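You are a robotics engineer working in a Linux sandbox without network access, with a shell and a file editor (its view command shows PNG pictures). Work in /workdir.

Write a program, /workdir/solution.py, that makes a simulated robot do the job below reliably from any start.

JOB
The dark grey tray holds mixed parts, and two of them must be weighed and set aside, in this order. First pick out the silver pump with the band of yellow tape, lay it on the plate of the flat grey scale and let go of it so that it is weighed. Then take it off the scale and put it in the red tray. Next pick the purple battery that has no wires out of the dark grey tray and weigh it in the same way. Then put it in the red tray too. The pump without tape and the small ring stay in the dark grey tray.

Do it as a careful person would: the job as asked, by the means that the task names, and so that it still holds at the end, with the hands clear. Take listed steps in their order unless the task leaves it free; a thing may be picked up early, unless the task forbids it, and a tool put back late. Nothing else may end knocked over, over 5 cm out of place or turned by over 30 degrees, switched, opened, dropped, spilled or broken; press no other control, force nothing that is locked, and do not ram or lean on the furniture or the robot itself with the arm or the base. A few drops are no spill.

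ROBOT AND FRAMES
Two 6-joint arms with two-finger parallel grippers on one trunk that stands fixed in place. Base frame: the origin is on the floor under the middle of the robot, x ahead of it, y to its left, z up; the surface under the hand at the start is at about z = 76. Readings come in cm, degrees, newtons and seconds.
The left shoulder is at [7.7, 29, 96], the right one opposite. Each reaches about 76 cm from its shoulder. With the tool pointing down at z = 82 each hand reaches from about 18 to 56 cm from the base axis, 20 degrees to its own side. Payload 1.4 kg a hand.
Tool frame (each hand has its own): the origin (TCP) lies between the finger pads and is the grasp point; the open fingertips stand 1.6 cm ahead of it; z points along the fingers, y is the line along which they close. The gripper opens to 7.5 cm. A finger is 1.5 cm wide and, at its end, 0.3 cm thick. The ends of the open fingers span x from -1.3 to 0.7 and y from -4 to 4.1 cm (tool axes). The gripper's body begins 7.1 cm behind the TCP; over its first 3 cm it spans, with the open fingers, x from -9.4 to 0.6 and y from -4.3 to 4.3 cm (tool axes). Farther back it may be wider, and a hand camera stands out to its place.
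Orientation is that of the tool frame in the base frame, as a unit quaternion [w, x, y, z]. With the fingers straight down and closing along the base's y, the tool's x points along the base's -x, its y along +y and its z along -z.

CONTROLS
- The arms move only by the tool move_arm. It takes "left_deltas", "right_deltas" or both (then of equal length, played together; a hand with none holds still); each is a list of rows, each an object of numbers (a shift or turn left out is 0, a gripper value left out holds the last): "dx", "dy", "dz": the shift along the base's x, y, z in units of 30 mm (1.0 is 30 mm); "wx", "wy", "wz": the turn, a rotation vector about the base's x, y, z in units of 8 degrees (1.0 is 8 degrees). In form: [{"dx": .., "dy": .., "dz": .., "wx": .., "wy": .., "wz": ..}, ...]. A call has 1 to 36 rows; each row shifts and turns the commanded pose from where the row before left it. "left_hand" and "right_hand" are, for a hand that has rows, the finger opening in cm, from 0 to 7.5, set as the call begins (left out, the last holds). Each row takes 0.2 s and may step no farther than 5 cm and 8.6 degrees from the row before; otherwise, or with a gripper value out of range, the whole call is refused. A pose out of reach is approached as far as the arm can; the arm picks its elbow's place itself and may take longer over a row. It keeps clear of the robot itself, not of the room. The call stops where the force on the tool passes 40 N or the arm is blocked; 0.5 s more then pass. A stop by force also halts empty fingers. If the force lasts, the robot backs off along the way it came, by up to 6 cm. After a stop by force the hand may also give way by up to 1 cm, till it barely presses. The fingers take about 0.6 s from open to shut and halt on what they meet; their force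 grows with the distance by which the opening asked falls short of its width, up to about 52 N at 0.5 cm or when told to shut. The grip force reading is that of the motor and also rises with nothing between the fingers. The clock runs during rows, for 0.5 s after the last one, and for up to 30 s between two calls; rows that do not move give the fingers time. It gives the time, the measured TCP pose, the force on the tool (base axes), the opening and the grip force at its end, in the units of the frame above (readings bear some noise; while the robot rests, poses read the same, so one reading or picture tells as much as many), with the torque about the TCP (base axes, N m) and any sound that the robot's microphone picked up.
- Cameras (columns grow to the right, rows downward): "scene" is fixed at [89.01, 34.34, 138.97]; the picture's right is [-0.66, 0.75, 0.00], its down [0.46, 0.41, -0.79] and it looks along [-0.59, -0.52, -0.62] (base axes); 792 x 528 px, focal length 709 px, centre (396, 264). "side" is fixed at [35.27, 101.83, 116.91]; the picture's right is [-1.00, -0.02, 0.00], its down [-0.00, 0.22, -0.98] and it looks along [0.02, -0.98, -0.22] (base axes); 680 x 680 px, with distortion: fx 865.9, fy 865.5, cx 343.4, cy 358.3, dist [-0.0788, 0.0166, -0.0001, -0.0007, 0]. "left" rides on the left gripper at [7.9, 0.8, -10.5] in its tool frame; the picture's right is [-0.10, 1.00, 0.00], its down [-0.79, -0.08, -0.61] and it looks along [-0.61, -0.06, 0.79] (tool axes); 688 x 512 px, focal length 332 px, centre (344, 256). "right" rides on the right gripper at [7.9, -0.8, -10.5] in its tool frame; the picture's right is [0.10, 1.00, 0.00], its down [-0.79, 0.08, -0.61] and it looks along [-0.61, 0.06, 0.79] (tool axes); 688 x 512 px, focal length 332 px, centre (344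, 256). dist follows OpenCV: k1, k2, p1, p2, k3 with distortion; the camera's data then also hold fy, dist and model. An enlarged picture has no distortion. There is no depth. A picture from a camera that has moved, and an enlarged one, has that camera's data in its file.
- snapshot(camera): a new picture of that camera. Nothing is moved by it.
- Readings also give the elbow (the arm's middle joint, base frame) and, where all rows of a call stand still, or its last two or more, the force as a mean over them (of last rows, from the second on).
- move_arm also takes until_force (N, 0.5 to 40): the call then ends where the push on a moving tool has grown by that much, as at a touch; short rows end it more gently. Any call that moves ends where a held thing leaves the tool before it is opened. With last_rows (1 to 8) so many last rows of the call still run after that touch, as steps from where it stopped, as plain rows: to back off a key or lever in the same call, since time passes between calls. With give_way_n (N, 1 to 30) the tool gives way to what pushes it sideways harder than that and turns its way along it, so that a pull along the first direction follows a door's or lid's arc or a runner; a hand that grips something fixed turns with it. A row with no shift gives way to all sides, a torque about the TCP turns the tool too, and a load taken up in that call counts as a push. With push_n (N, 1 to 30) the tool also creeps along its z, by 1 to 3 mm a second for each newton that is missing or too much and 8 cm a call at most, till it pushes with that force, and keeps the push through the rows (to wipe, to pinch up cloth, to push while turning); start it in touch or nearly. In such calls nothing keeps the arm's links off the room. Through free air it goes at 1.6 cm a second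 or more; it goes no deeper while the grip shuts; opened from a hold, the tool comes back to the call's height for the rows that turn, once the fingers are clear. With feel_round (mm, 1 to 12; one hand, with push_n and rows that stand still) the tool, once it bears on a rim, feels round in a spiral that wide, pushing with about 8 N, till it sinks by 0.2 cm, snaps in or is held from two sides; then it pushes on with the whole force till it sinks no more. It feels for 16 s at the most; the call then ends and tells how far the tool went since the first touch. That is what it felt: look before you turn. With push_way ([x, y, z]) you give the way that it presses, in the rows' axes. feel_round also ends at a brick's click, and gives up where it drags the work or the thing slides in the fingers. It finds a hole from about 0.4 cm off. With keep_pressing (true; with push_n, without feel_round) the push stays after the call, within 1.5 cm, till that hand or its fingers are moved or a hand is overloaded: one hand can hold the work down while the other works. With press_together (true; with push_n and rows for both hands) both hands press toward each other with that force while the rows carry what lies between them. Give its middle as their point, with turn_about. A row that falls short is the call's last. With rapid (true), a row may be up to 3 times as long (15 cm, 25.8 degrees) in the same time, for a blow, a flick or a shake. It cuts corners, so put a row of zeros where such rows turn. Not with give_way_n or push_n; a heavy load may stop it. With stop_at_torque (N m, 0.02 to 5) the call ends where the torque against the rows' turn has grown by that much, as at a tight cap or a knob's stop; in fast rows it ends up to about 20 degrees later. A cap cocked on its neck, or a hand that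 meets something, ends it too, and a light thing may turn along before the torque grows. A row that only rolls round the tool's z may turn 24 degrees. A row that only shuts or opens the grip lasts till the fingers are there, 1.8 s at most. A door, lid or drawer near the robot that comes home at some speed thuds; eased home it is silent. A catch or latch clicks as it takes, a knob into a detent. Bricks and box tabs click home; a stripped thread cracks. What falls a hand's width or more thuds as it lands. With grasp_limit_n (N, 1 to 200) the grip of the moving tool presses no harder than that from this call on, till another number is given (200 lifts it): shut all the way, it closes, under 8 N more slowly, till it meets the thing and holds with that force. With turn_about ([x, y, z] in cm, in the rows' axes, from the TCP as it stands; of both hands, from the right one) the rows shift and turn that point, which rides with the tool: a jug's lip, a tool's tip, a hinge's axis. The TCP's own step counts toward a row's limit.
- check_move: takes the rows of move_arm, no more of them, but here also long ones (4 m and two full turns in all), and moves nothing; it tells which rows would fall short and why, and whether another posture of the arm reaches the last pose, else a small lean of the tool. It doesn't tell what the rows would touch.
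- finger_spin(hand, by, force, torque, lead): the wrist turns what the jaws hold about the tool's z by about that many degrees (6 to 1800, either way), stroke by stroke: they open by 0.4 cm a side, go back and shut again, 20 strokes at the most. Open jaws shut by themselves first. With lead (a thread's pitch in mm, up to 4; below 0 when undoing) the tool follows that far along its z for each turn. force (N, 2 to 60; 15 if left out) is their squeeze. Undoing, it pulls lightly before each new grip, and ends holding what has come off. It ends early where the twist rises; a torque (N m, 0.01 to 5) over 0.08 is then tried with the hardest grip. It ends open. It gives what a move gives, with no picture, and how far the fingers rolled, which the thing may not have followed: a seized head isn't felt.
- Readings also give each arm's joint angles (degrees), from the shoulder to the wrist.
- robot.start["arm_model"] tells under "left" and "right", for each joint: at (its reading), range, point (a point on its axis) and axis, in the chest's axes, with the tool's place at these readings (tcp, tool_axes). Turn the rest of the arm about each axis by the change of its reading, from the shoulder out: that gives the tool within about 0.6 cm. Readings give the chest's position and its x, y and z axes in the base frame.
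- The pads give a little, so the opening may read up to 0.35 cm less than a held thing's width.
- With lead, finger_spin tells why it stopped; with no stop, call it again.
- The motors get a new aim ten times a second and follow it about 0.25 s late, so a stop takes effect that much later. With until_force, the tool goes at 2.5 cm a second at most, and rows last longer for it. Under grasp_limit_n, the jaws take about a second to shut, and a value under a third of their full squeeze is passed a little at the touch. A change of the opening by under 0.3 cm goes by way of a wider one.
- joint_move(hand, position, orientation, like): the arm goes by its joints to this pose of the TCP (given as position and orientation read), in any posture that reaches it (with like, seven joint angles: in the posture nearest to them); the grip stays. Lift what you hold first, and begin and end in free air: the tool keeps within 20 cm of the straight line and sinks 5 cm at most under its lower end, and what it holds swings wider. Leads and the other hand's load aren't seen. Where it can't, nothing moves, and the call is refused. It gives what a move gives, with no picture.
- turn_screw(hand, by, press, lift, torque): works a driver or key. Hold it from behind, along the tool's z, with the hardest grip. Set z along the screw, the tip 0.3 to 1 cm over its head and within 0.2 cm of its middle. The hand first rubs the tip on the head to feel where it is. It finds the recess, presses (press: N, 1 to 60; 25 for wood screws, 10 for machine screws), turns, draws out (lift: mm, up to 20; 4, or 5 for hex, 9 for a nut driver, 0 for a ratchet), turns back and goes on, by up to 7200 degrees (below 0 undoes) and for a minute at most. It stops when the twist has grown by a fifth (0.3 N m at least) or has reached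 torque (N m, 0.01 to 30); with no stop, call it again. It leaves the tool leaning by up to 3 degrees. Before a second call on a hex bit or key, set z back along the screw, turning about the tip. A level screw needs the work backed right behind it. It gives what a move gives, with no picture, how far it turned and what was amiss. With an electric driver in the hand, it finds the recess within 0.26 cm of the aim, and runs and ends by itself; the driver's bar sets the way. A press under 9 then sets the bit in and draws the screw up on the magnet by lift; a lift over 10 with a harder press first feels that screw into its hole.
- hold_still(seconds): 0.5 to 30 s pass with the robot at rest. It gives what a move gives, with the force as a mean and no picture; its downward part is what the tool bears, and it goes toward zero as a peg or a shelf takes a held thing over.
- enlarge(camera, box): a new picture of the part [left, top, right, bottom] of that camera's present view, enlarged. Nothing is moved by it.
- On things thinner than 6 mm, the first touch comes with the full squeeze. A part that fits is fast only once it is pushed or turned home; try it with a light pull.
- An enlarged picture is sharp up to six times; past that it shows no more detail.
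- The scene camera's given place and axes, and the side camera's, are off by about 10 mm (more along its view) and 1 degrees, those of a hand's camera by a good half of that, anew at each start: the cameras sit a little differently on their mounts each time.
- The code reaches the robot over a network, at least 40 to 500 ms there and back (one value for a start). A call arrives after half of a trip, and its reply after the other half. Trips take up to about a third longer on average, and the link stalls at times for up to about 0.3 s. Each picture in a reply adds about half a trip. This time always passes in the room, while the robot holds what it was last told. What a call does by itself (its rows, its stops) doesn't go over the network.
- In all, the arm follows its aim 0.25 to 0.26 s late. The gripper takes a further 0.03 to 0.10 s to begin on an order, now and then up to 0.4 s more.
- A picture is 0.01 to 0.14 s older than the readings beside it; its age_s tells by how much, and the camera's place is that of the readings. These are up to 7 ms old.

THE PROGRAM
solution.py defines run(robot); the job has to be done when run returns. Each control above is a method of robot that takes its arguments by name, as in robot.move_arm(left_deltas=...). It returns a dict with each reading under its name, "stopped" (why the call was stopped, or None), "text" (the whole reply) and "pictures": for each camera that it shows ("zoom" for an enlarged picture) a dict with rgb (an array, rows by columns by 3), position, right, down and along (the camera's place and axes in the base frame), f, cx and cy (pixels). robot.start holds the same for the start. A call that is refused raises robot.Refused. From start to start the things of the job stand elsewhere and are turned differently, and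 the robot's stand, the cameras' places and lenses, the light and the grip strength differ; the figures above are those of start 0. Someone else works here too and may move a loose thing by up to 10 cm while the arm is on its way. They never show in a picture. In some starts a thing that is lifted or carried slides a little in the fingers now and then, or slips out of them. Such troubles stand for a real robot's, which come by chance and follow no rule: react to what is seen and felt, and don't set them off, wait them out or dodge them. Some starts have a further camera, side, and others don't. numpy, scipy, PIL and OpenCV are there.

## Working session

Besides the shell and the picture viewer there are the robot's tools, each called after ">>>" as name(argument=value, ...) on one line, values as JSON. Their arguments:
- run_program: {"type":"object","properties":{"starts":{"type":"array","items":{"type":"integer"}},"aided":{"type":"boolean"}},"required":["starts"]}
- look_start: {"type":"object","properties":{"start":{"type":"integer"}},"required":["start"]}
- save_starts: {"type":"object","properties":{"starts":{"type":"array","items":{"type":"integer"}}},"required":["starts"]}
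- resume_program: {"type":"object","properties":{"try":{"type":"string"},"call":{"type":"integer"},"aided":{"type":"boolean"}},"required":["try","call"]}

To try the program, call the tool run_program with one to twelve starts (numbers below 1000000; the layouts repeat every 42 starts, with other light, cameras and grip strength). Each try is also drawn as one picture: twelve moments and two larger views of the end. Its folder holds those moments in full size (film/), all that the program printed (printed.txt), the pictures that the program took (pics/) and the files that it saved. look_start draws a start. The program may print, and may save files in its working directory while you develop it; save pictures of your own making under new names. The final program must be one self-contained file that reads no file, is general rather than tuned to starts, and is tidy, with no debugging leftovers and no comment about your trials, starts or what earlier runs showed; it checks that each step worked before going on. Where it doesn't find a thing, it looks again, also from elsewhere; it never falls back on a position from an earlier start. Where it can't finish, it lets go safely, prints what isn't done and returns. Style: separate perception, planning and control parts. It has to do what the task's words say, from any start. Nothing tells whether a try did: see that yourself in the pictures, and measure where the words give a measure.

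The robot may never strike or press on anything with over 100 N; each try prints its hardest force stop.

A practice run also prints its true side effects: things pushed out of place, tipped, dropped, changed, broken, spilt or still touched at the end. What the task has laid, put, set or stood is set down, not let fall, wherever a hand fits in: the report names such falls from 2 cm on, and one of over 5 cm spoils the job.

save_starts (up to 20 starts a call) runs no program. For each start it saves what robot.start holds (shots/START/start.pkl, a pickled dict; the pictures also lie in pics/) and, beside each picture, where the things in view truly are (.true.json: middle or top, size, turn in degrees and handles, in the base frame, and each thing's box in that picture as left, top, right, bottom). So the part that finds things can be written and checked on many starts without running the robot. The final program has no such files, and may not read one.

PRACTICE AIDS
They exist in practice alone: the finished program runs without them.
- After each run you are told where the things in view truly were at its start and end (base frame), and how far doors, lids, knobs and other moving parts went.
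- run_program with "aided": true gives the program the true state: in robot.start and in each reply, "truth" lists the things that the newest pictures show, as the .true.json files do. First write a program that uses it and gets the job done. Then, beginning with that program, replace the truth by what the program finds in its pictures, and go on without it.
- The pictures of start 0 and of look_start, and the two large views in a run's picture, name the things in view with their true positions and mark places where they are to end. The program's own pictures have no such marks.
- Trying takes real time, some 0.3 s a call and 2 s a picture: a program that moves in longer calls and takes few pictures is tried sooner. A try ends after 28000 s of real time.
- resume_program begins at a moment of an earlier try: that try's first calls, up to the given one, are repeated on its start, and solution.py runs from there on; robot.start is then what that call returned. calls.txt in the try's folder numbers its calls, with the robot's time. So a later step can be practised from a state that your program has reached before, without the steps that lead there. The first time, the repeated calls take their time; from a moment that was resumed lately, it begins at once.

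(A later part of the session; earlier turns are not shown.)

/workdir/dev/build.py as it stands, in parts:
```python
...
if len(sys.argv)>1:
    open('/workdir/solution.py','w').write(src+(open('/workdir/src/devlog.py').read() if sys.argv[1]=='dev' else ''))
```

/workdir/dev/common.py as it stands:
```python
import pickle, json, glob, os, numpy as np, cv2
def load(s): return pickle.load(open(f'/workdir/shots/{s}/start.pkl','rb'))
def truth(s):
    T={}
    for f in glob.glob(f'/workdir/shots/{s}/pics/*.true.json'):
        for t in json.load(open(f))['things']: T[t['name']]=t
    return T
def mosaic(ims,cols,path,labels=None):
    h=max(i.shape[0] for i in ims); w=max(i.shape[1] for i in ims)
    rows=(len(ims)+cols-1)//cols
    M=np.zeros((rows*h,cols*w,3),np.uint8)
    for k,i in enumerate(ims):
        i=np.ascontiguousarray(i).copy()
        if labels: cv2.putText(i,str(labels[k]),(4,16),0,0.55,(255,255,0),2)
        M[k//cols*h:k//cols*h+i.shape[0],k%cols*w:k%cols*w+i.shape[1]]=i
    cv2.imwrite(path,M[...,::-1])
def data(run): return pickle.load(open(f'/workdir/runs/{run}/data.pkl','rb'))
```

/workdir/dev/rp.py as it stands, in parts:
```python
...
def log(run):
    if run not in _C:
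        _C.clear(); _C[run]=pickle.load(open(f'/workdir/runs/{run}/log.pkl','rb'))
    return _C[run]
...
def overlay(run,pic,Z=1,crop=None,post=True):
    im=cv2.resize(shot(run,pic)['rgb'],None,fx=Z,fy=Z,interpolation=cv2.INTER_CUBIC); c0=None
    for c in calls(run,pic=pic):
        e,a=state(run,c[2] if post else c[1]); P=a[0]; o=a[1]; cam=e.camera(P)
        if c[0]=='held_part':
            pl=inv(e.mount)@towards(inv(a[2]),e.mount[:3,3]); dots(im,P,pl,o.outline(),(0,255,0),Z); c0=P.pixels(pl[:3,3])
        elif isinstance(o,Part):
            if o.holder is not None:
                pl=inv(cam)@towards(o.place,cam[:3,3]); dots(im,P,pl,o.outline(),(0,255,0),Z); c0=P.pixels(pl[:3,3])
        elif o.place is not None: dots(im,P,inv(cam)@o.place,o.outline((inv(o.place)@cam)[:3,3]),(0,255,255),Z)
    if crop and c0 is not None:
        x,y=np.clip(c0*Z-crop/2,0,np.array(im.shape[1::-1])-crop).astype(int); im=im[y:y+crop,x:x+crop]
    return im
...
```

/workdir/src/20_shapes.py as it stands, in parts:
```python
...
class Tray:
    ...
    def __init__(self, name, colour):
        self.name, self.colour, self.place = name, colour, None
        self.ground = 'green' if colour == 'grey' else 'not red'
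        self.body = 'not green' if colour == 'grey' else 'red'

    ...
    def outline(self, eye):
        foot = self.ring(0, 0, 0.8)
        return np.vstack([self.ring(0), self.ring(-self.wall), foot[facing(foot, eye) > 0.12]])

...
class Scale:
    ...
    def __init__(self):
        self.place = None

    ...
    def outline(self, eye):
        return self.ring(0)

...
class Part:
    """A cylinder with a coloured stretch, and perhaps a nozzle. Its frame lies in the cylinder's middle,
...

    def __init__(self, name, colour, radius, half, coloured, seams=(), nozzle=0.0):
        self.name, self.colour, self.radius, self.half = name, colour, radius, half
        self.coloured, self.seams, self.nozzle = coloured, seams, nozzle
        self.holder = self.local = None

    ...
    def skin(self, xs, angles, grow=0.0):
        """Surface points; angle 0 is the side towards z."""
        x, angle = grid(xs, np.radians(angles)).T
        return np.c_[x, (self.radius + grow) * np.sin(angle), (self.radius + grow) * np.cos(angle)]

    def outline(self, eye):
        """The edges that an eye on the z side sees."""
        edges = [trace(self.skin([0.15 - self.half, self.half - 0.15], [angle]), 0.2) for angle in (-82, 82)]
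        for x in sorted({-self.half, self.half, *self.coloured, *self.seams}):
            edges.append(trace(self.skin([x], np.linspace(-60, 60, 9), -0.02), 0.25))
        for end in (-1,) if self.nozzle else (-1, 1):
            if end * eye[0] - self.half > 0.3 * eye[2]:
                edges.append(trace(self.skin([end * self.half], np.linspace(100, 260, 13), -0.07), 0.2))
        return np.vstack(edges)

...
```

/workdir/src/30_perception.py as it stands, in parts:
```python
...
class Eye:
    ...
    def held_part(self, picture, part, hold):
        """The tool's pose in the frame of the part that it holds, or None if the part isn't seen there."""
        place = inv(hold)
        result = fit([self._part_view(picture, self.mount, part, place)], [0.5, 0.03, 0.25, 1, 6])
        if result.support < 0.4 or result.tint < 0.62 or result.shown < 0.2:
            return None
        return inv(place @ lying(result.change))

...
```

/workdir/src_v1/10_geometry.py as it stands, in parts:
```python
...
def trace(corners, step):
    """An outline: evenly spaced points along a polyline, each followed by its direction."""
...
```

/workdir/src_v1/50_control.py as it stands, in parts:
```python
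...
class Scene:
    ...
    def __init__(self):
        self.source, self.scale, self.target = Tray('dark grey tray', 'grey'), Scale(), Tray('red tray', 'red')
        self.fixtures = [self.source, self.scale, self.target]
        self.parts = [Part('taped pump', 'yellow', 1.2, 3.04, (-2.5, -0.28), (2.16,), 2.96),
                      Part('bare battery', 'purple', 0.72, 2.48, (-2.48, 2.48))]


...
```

View /tmp/a.png

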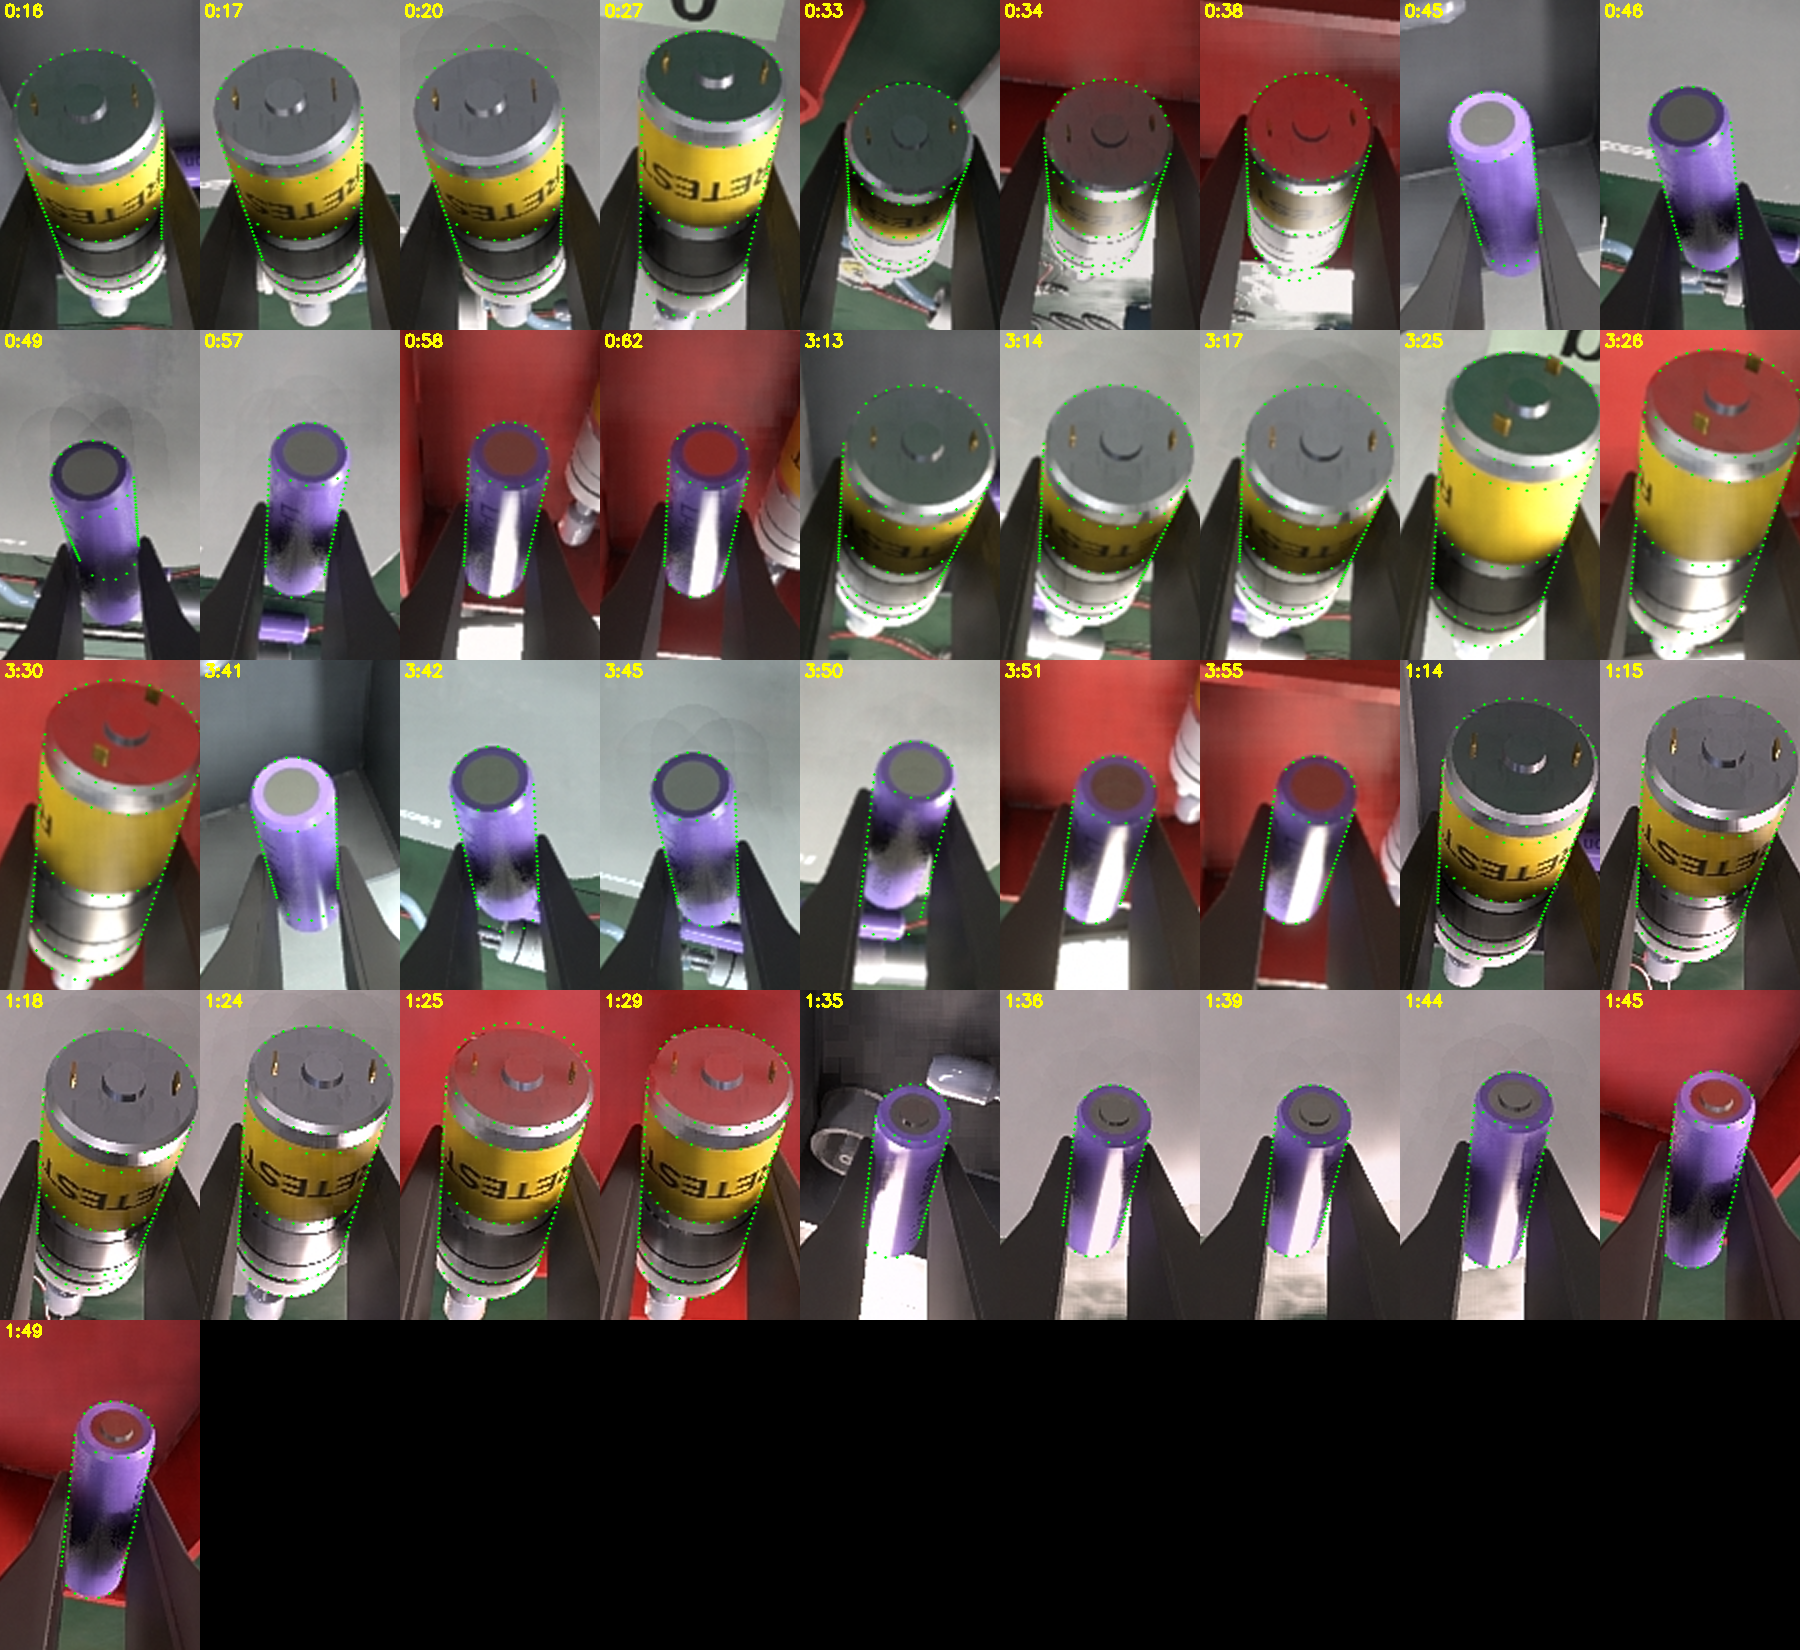

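```bash
cd /workdir; cat > dev/ed.py <<'EOF'
def sub(path, old, new, n=1):
    path='/workdir/'+path
    s=open(path).read(); assert s.count(old)==n,(path,old,s.count(old)); open(path,'w').write(s.replace(old,new))
G='src/10_geometry.py'; S='src/20_shapes.py'; P='src/30_perception.py'; L='src/40_planning.py'; C='src/50_control.py'; D='src/devlog.py'
EOF
cd dev; python3 - <<'EOF'
from ed import *
sub('dev/rp.py',"o.outline(),","o.outline(inv(pl)[:3,3]),",2)
sub(S,'''        for x in sorted({-self.half, self.half, *self.coloured, *self.seams}):
            edges.append(trace(self.skin([x], np.linspace(-60, 60, 9), -0.02), 0.25))
        for end in (-1,) if self.nozzle else (-1, 1):
            if end * eye[0] - self.half > 0.3 * eye[2]:
                edges.append(trace(self.skin([end * self.half], np.linspace(100, 260, 13), -0.07), 0.2))
''','''        edges += [trace(self.skin([x], np.linspace(-60, 60, 9), -0.02), 0.25) for x in self.seams]
        for end in (-1, 1):
            if end * eye[0] - self.half > 0.3 * eye[2] and not (end > 0 and self.nozzle):
                edges.append(trace(self.skin([end * self.half], np.linspace(0, 360, 25), -self.bevel), 0.2))
            else:
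                edges.append(trace(self.skin([end * (self.half - self.bevel / 2)], np.linspace(-60, 60, 9), -0.05), 0.15))
''')
sub(S,'''    def __init__(self, name, colour, radius, half, coloured, seams=(), nozzle=0.0):
        self.name, self.colour, self.radius, self.half = name, colour, radius, half
''','''    def __init__(self, name, colour, radius, half, bevel, coloured, seams=(), nozzle=0.0):
        self.name, self.colour, self.radius, self.half, self.bevel = name, colour, radius, half, bevel
''')
sub(C,"Part('taped pump', 'yellow', 1.2, 3.04, (-2.5, -0.28), (2.16,), 2.96)","Part('taped pump', 'yellow', 1.2, 3.04, 0.12, (-2.5, -0.28), (-2.5, -0.28, 2.16), 2.96)")
sub(C,"Part('bare battery', 'purple', 0.72, 2.48, (-2.48, 2.48))","Part('bare battery', 'purple', 0.72, 2.48, 0.06, (-2.48, 2.48))")
sub(P,"result.support < 0.4 or result.tint < 0.62 or result.shown < 0.2","result.support < 0.5 or result.tint < 0.5")
sub(P,"[0.5, 0.03, 0.25, 1, 6])","[0.5, 0.06, 0.25, 1, 6])")
EOF
python3 build.py; python3 t6.py 007_start0 007_start3 007_start1 007_start10 | awk '{$4=$5=$6=$7=$8="";print}' | paste - - - 
```

```text
007_start0       	16 tape 73/97/100      (-0.40 -0.45 y-0.4 p-28.0)	17 tape 74/99/100      (-0.56 -0.77 y-0.6 p-26.8)
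20 tape 76/99/100      (-0.64 -0.68 y-1.0 p-27.1)	27 tape 80/96/100      (-0.43 -0.44 y0.4 p-15.2)	33 tape 70/68/100      (1.17 -1.70 y-0.5 p-31.8)
34 tape 57/55/100      (1.27 -1.60 y0.2 p-28.7)	38 tape 71/54/100      (1.10 -1.41 y-0.2 p-29.1)	45 bare 80/86/100      (-0.71 -1.13 y-179.4 p26.2)
46 bare 80/72/100      (-0.61 -1.27 y-179.5 p25.2)	49 bare 73/79/100      (-0.90 -1.35 y179.7 p35.9)	57 bare 79/79/100      (-0.23 -1.47 y0.1 p-25.1)
58 bare 88/81/100      (-0.34 -1.30 y-0.4 p-25.7)	62 bare 88/80/100      (-0.32 -1.34 y-0.3 p-25.5)	007_start3       
13 tape 79/83/100      (0.18 -0.66 y0.9 p-27.5)	14 tape 86/92/100      (0.26 -0.76 y0.3 p-27.6)	17 tape 82/90/100      (0.21 -0.72 y0.4 p-27.8)
25 tape 83/97/100      (-0.47 -0.34 y0.1 p-16.7)	26 tape 73/95/100      (-0.52 -0.30 y0.1 p-17.0)	30 tape 80/95/100      (-0.49 -0.29 y-0.2 p-16.5)
41 bare 85/82/100      (-0.60 -1.22 y-179.8 p30.5)	42 bare 73/70/100      (-0.42 -1.17 y-179.9 p25.3)	45 bare 91/73/100      (-0.47 -1.43 y-180.0 p29.8)
50 bare 69/73/100      (0.70 -1.24 y0.6 p-14.2)	51 bare 56/72/100      (0.43 -1.41 y-0.2 p-25.8)	55 bare 59/74/100      (0.52 -1.52 y-0.4 p-25.1)
007_start1       	14 tape 91/90/100      (-0.43 -0.23 y0.3 p-26.3)	15 tape 82/91/100      (-0.44 -0.25 y0.5 p-26.5)
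18 tape 78/92/100      (-0.51 -0.33 y0.2 p-28.9)	24 tape 79/93/100      (0.01 -0.46 y0.4 p-20.7)	25 tape 86/94/100      (0.02 -0.46 y0.3 p-20.6)
29 tape 88/93/100      (-0.01 -0.42 y0.4 p-20.7)	35 bare 61/83/100      (0.56 -1.70 y-0.2 p-24.9)	36 bare 61/79/100      (0.65 -1.81 y-0.2 p-24.8)
39 bare 71/77/100      (0.64 -1.76 y1.1 p-24.2)	44 bare 75/81/100      (0.19 -1.30 y0.4 p-19.4)	45 bare 88/85/100      (0.08 -1.12 y0.0 p-19.7)
49 bare 88/79/100      (0.09 -1.10 y0.1 p-19.3)	007_start10       	17 tape 83/86/100      (-0.80 -0.77 y0.9 p-26.3)
18 tape 77/86/100      (-0.78 -0.82 y0.7 p-26.4)	21 tape 79/88/100      (-0.80 -0.84 y0.5 p-26.9)	26 tape 72/97/100      (-0.38 -0.36 y-0.1 p-24.0)
27 tape 80/94/100      (-0.27 -0.25 y0.2 p-21.0)	31 tape 83/98/100      (-0.31 -0.28 y0.5 p-22.0)	41 bare 80/76/100      (0.17 -1.50 y-0.3 p-19.1)
42 bare 75/83/100      (0.24 -1.59 y0.1 p-18.8)	45 bare 73/83/100      (0.25 -1.61 y0.0 p-18.8)	52 bare 88/85/100      (0.27 -1.20 y-0.0 p-8.5)
53 bare 84/81/100      (0.19 -1.06 y0.0 p-8.4)	57 bare 87/87/100      (0.16 -1.01 y0.0 p-8.5)	
```

View /tmp/a.png

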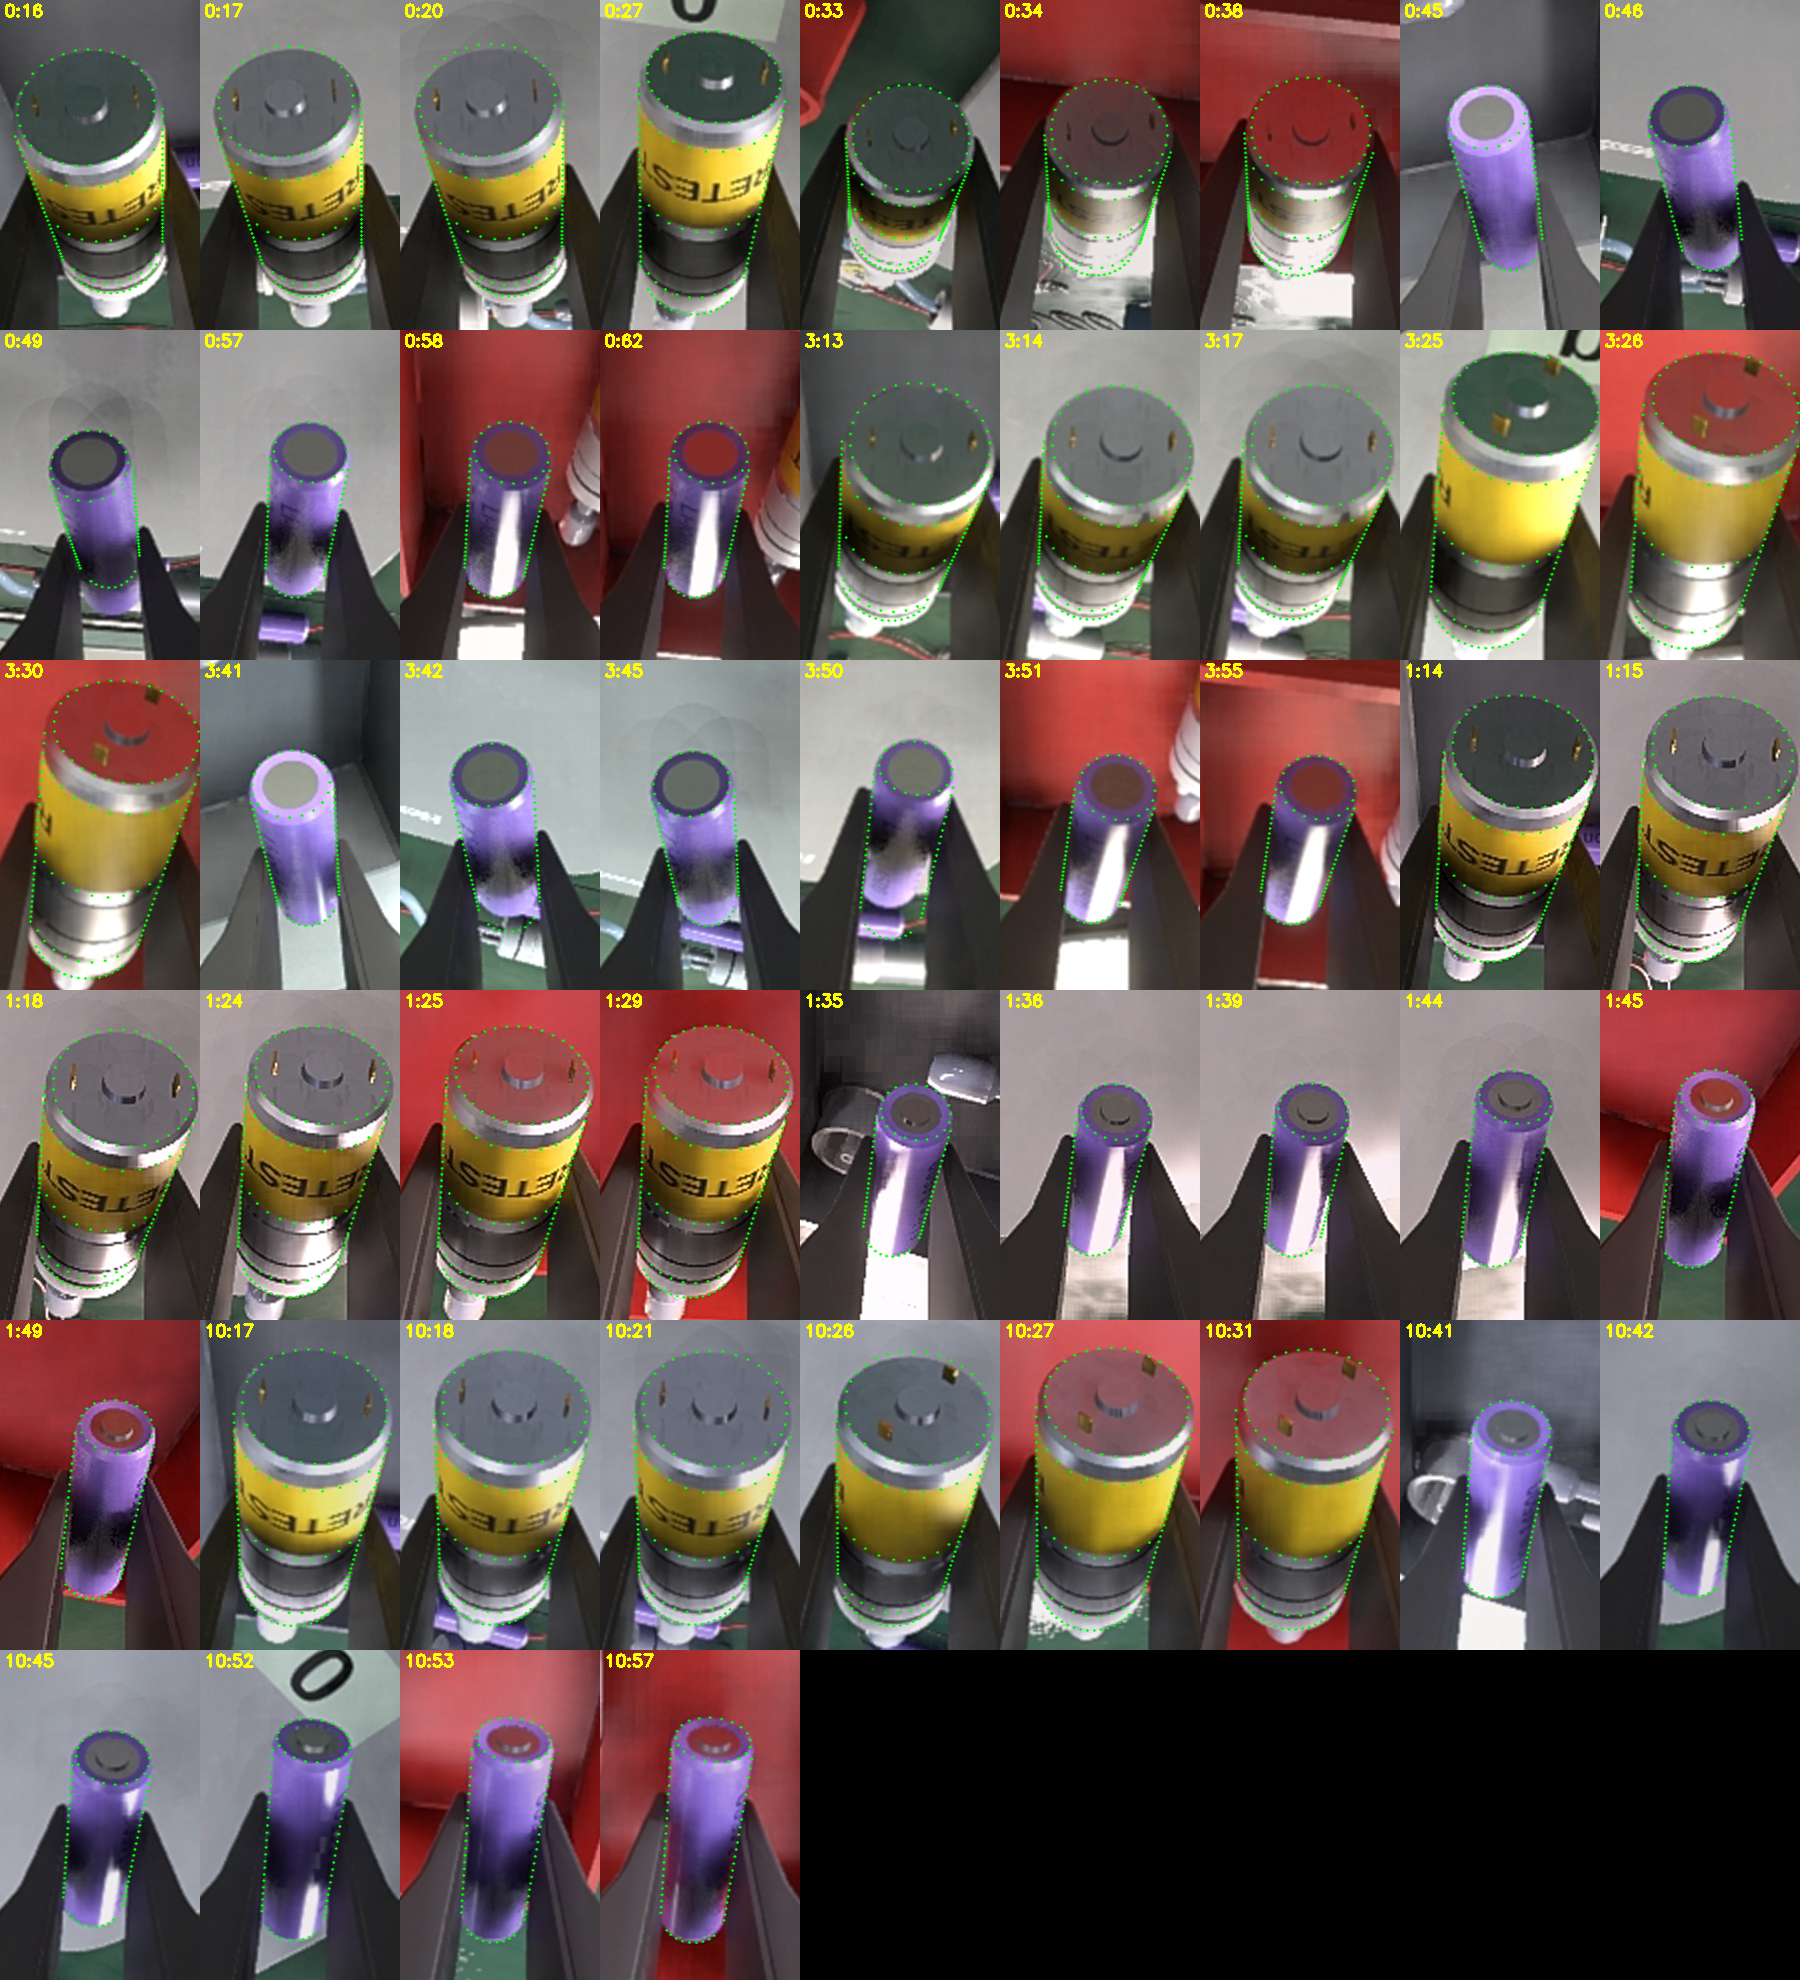

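```bash
cd /workdir/dev; python3 - <<'EOF'
from common import *
T=truth(0)
for n,t in T.items(): print(n,{k:v for k,v in t.items() if k not in('name','box')})
for s in range(30):
    T=truth(s); print(s,T['pump tray']['centre'][:2],T['pump tray']['yaw'],T['reject tray']['centre'][:2],T['reject tray']['yaw'],end=' | ' if s%2==0 else '\n')
EOF
grep -h "PLAN grasp bare battery -> scale" ../runs/00[67]*/log.txt | cut -c1-170; grep -n -A32 "TEXT" ../runs/007_start0/log.txt | cut -c1-200 | head -50
```

```text
yellow-taped pump {'centre': [45.0, 9.5, 77.5], 'size': [9.4, 2.4, 2.4], 'yaw': -4.0, 'tilt': 0, 'foot_top_z': [76.3, 78.7]}
bench scale pan {'top': [54.8, -5.0, 77.8], 'size': [14.6, 14.0], 'yaw': -90.0}
reject tray {'centre': [53.4, -25.7, 78.0], 'size': [11.5, 15.0, 4.0], 'yaw': 158.0, 'tilt': 0, 'foot_top_z': [76.0, 80.0]}
bare battery cell {'centre': [50.4, 11.9, 77.0], 'size': [5.0, 1.5, 1.4], 'yaw': -89.0, 'tilt': 0, 'foot_top_z': [76.3, 77.7]}
bare pump {'centre': [44.4, 14.6, 77.5], 'size': [9.4, 2.4, 2.4], 'yaw': 0.0, 'tilt': 0, 'foot_top_z': [76.3, 78.7]}
bench scale tare button {'centre': [44.4, -10.5, 77.9], 'handles': [[44.4, -10.5, 78.1]], 'moves': 'slides', 'axis': [0.0, 0.0, -1.0], 'now': -0.0, 'shut_open': [0.0, 0.2]}
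pump tray {'centre': [45.0, 12.0, 78.0], 'size': [11.5, 15.0, 4.0], 'yaw': -90.0, 'tilt': 0, 'foot_top_z': [76.0, 80.0]}
spare bottle collar {'centre': [50.6, 16.1, 77.1], 'size': [2.7, 2.7, 1.7], 'yaw': -90.0, 'tilt': 0, 'foot_top_z': [76.3, 78.0]}
bench scale {'centre': [53.0, -5.0, 76.9], 'size': [17.0, 22.0, 1.8], 'yaw': -90.0, 'tilt': 0, 'foot_top_z': [76.0, 77.8]}
charger power switch {'centre': [57.6, 25.0, 80.5], 'handles': [[57.6, 25.0, 81.1]], 'moves': 'turns', 'axis': [0.0, 0.0, -1.0], 'pivot': [57.6, 25.0, 79.5], 'now': 0.0, 'shut_open': [0.0, 90.0]}
charger contact slide {'centre': [64.0, 33.6, 81.4], 'handles': [[64.0, 33.8, 82.7]], 'moves': 'slides', 'axis': [0.0, 1.0, 0.0], 'now': 1.6, 'shut_open': [0.0, 1.6]}
0 [45.0, 12.0] -90.0 [53.4, -25.7] 158.0 | 1 [45.0, 7.0] -90.0 [50.3, -40.9] 50.0
2 [40.0, 17.0] -90.0 [28.1, -16.5] 1.0 | 3 [50.0, 12.0] -90.0 [49.5, -29.4] 154.0
4 [45.0, 7.0] -90.0 [55.9, -29.8] 141.0 | 5 [50.0, 12.0] -90.0 [56.8, -29.0] 61.0
6 [45.0, 17.0] -90.0 [57.7, -18.5] -67.0 | 7 [26.9, 36.8] -45.0 [41.6, 2.2] -178.0
8 [50.0, 7.0] -90.0 [58.2, -38.2] -85.0 | 9 [45.0, 17.0] -90.0 [48.7, -21.3] 141.0
10 [45.0, 7.0] -90.0 [37.7, -35.3] -121.0 | 11 [50.0, 12.0] -90.0 [38.6, -27.6] -155.0
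12 [26.9, 36.8] -45.0 [45.3, 3.6] -86.0 | 13 [50.0, 12.0] -90.0 [49.8, -27.0] -14.0
14 [40.0, 7.0] -90.0 [40.9, -28.9] -14.0 | 15 [45.0, 12.0] -90.0 [44.0, -24.5] -43.0
16 [50.0, 17.0] -90.0 [60.9, -21.5] 117.0 | 17 [45.0, 7.0] -90.0 [43.4, -37.2] 13.0
18 [45.0, 7.0] -90.0 [47.8, -40.2] -55.0 | 19 [45.0, 22.0] -90.0 [40.8, -23.8] 78.0
20 [45.0, 17.0] -90.0 [48.6, -27.6] 30.0 | 21 [50.0, 12.0] -90.0 [59.9, -31.1] 46.0
22 [40.0, 12.0] -90.0 [39.2, -36.1] -114.0 | 23 [45.0, 7.0] -90.0 [42.4, -39.0] 64.0
24 [50.0, 12.0] -90.0 [54.3, -33.4] -8.0 | 25 [50.0, 7.0] -90.0 [48.7, -38.8] -157.0
26 [50.0, 7.0] -90.0 [37.3, -33.6] -117.0 | 27 [50.0, 12.0] -90.0 [41.0, -30.3] -131.0
28 [45.0, 12.0] -90.0 [46.9, -25.0] 132.0 | 29 [50.0, 12.0] -90.0 [48.9, -26.0] 125.0
 139.1 PLAN grasp bare battery -> scale ('left', '[0.04 0.37 1.10 yaw180.0 roll10.0 pitch25.0]', 'open 2.59', array([ 20.49,  43.93,  91.3 ,  26.68,  69.85, -69.15])) 0.6
 140.4 PLAN grasp bare battery -> scale ('left', '[0.42 0.45 1.10 yaw180.0 roll10.0 pitch20.0]', 'open 2.44', array([ 16.75,  31.57, 112.78,  19.25,  74.71, -69.1 ])) 0.7
 178.9 PLAN grasp bare battery -> scale ('left', '[0.04 0.37 1.10 yaw180.0 roll10.0 pitch25.0]', 'open 2.59', array([ 20.55,  43.72,  91.74,  26.08,  70.19, -68.05])) 0.9
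 143.9 PLAN grasp bare battery -> scale ('right', '[-1.07 0.49 1.14 yaw-0.0 roll-15.0 pitch25.0]', 'open 2.59', array([ 40.16,  59.57,  63.33,  30.03,  79.5 , -52.  ])) 0
 131.1 PLAN grasp bare battery -> scale ('right', '[-0.95 0.49 1.15 yaw-0.0 roll-15.0 pitch20.0]', 'open 2.59', array([ 41.75,  63.32,  55.07,  37.56,  83.73, -51.85])) 0
 147.9 PLAN grasp bare battery -> scale ('left', '[0.42 0.45 1.10 yaw180.0 roll10.0 pitch20.0]', 'open 2.44', array([ 17.3 ,  31.55, 112.83,  18.99,  74.96, -68.26])) 0.9
 138.1 PLAN grasp bare battery -> scale ('left', '[0.20 0.48 1.13 yaw180.0 roll15.0 pitch30.0]', 'open 2.59', array([ 17.2 ,  46.97,  88.02,  20.8 ,  66.49, -69.77])) 0.8
140: 122.0 #77 move_arm TEXT t: 122.0 | left_position: [27.0, 41.32, 98.48] | left_orientation: [0.004, -0.006, 1.0, -0.018] | left_wrist_force: [-0.5, -0.4, 0.3] | left_torque: [-0.03, 0.01, 0.02] | 
141- 122.0 SETBACK stopped in row 9 (right hand): the held thing left the tool; the commanded pose is now the measured one
142- 122.0 > recover
143- 123.8 #78 r 5 [49.24 -15.12 83.71 yaw33.3 roll0.4 pitch9.2] lag [0.01 0.03 0.01 0.1  0.02 0.15] w0.00 g18 F [-4. -2. -1.]
144- 123.8    WATCH ('yellow', [51.3, -15.4, 77.2], 14.0) ('bare b', [50.4, 11.9, 77.0], -89.0)
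145- 125.5 #80 r 3 [49.12 -15.14 85.66 yaw33.3 roll0.7 pitch8.2] lag [-0.12  0.03 -0.84 -0.18  1.02  0.13] w0.00 g18 F [ 3.  1. -1.]
146- 125.5    WATCH ('yellow', [51.3, -15.4, 77.2], 14.0) ('bare b', [50.4, 11.9, 77.0], -89.0)
147- 125.5 > locate taped pump
148- 125.5 > look_at [ 48.81 -15.39] 24.0 0
149- 127.2 #82 r 3 [46.92 -15.88 88.95 yaw19.5 roll0.2 pitch9.4] lag [-0.09  0.46 -0.42  0.05  0.65  0.6 ] w7.50 g0 F [ 5.  2. -0.]
150- 127.2   track pic28 dark grey tray True 92/57/61 (45.58 11.63 76.00 y178.3 p0.0) TRUE (45.00 12.00 76.00 y0.0 p0.0) err [-0.16 -0.5   0.21  1.91 -1.11  1.19] 0.5s
151- 127.2   track pic28 scale True 98/98/88 (53.14 -6.11 76.00 y-1.0 p0.0) TRUE (53.00 -5.00 76.00 y0.0 p0.0) err [-0.16 -0.5   0.12  1.13 -1.73  1.22] 0.3s
152- 127.2   track pic28 red tray True 92/100/61 (53.22 -26.81 76.00 y67.8 p0.0) TRUE (53.40 -25.80 76.00 y-111.0 p0.0) err [-0.16 -0.48  0.1   1.31 -1.73  1.25] 0.5s
153- 127.2   detect_part pic28 taped pump 65/94/100 40/94/100 84/95/100 ('bench', '(49.91 -16.55 1.20 y13.2 p0.0)', 'TRUE (50.05 -15.71 1.20 y14.0 p0.0)') 0.4s
154- 127.2 > pick taped pump red tray
155- 127.2   clutter 991
156- 127.2 PLAN grasp taped pump -> red tray ('right', '[-1.49 0.15 0.84 yaw0.0 roll-15.0 pitch30.0]', 'open 3.05', array([ 23.88,  37.08, 107.43,   7.21, 108.23,   2.  ])) 0.5s
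157- 131.5 #84 r 4 [48.14 -15.17 83.44 yaw13.4 roll-15.1 pitch29.3] lag [ 0.07  0.04 -0.5  -0.28  0.61 -0.  ] w3.04 g0 F [ 0.  1. -1.]
158- 131.5   track_part pic29 True 97/99/100 (49.30 -16.44 1.49 y12.8 p-1.5) TRUE (50.05 -15.71 1.20 y14.0 p0.0)
159- 131.5 > nudge [47.64 -15.73 81.76 yaw13.2 roll-15.0 pitch28.4]
160- 133.3 #86 r 2 [47.64 -15.49 82.52 yaw13.0 roll-15.1 pitch29.4] lag [ 0.08  0.29  0.26 -0.15 -0.3   0.07] w3.04 g0 F [2. 2. 0.]
161- 133.3   track_part pic30 True 98/99/100 (49.20 -16.62 1.50 y12.5 p-1.6) TRUE (50.05 -15.71 1.20 y14.0 p0.0)
162- 133.3 > nudge [47.49 -15.71 82.52 yaw13.0 roll-15.0 pitch28.3]
163- 135.0 #88 r 1 [47.33 -15.72 82.45 yaw13.1 roll-15.2 pitch28.3] lag [-0.08  0.28  0.19 -0.31 -0.29  0.24] w3.04 g0 F [-3. -1. -0.]
164- 135.0   track_part pic31 True 98/99/100 (49.19 -16.73 1.54 y12.3 p-1.6) TRUE (50.05 -15.71 1.20 y14.0 p0.0)
165- 135.0 > nudge [47.56 -16.17 81.21 yaw12.7 roll-15.0 pitch28.3]
166- 137.1 #90 r 2 [47.80 -16.09 81.57 yaw12.5 roll-14.9 pitch28.5] lag [ 0.16  0.36  0.55 -0.19 -0.41 -0.01] w3.04 g0 F [-1.  0.  2.]
167- 137.1   track_part pic32 True 96/99/100 (49.13 -16.73 1.50 y12.5 p-1.5) TRUE (50.05 -15.71 1.20 y14.0 p0.0)
168- 137.1 > touch_down [47.67 -16.90 78.38 yaw12.9 roll-15.0 pitch28.4] 2
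169- 137.1 > nudge [47.68 -16.96 78.13 yaw12.9 roll-15.0 pitch28.4]
170- 139.4 #92 r 4 [47.67 -16.85 78.27 yaw12.6 roll-15.0 pitch28.9] lag [ 0.14  0.47  0.69 -0.07 -0.86 -0.11] w3.04 g0 F [-2.  0.  2.]
171- 140.4 #93 r 1 [47.75 -16.87 77.95 yaw12.6 roll-15.0 pitch29.0] lag [ 0.2   0.55  0.72 -0.06 -0.97 -0.09] w3.04 g0 F [-1.  0.  2.]
172- 141.5 #94 r 1 [47.82 -16.95 77.82 yaw12.6 roll-14.9 pitch29.1] lag [ 0.25  0.56  0.94  0.04 -0.98 -0.05] w3.04 g0 F [-1. -0.  4.]
```

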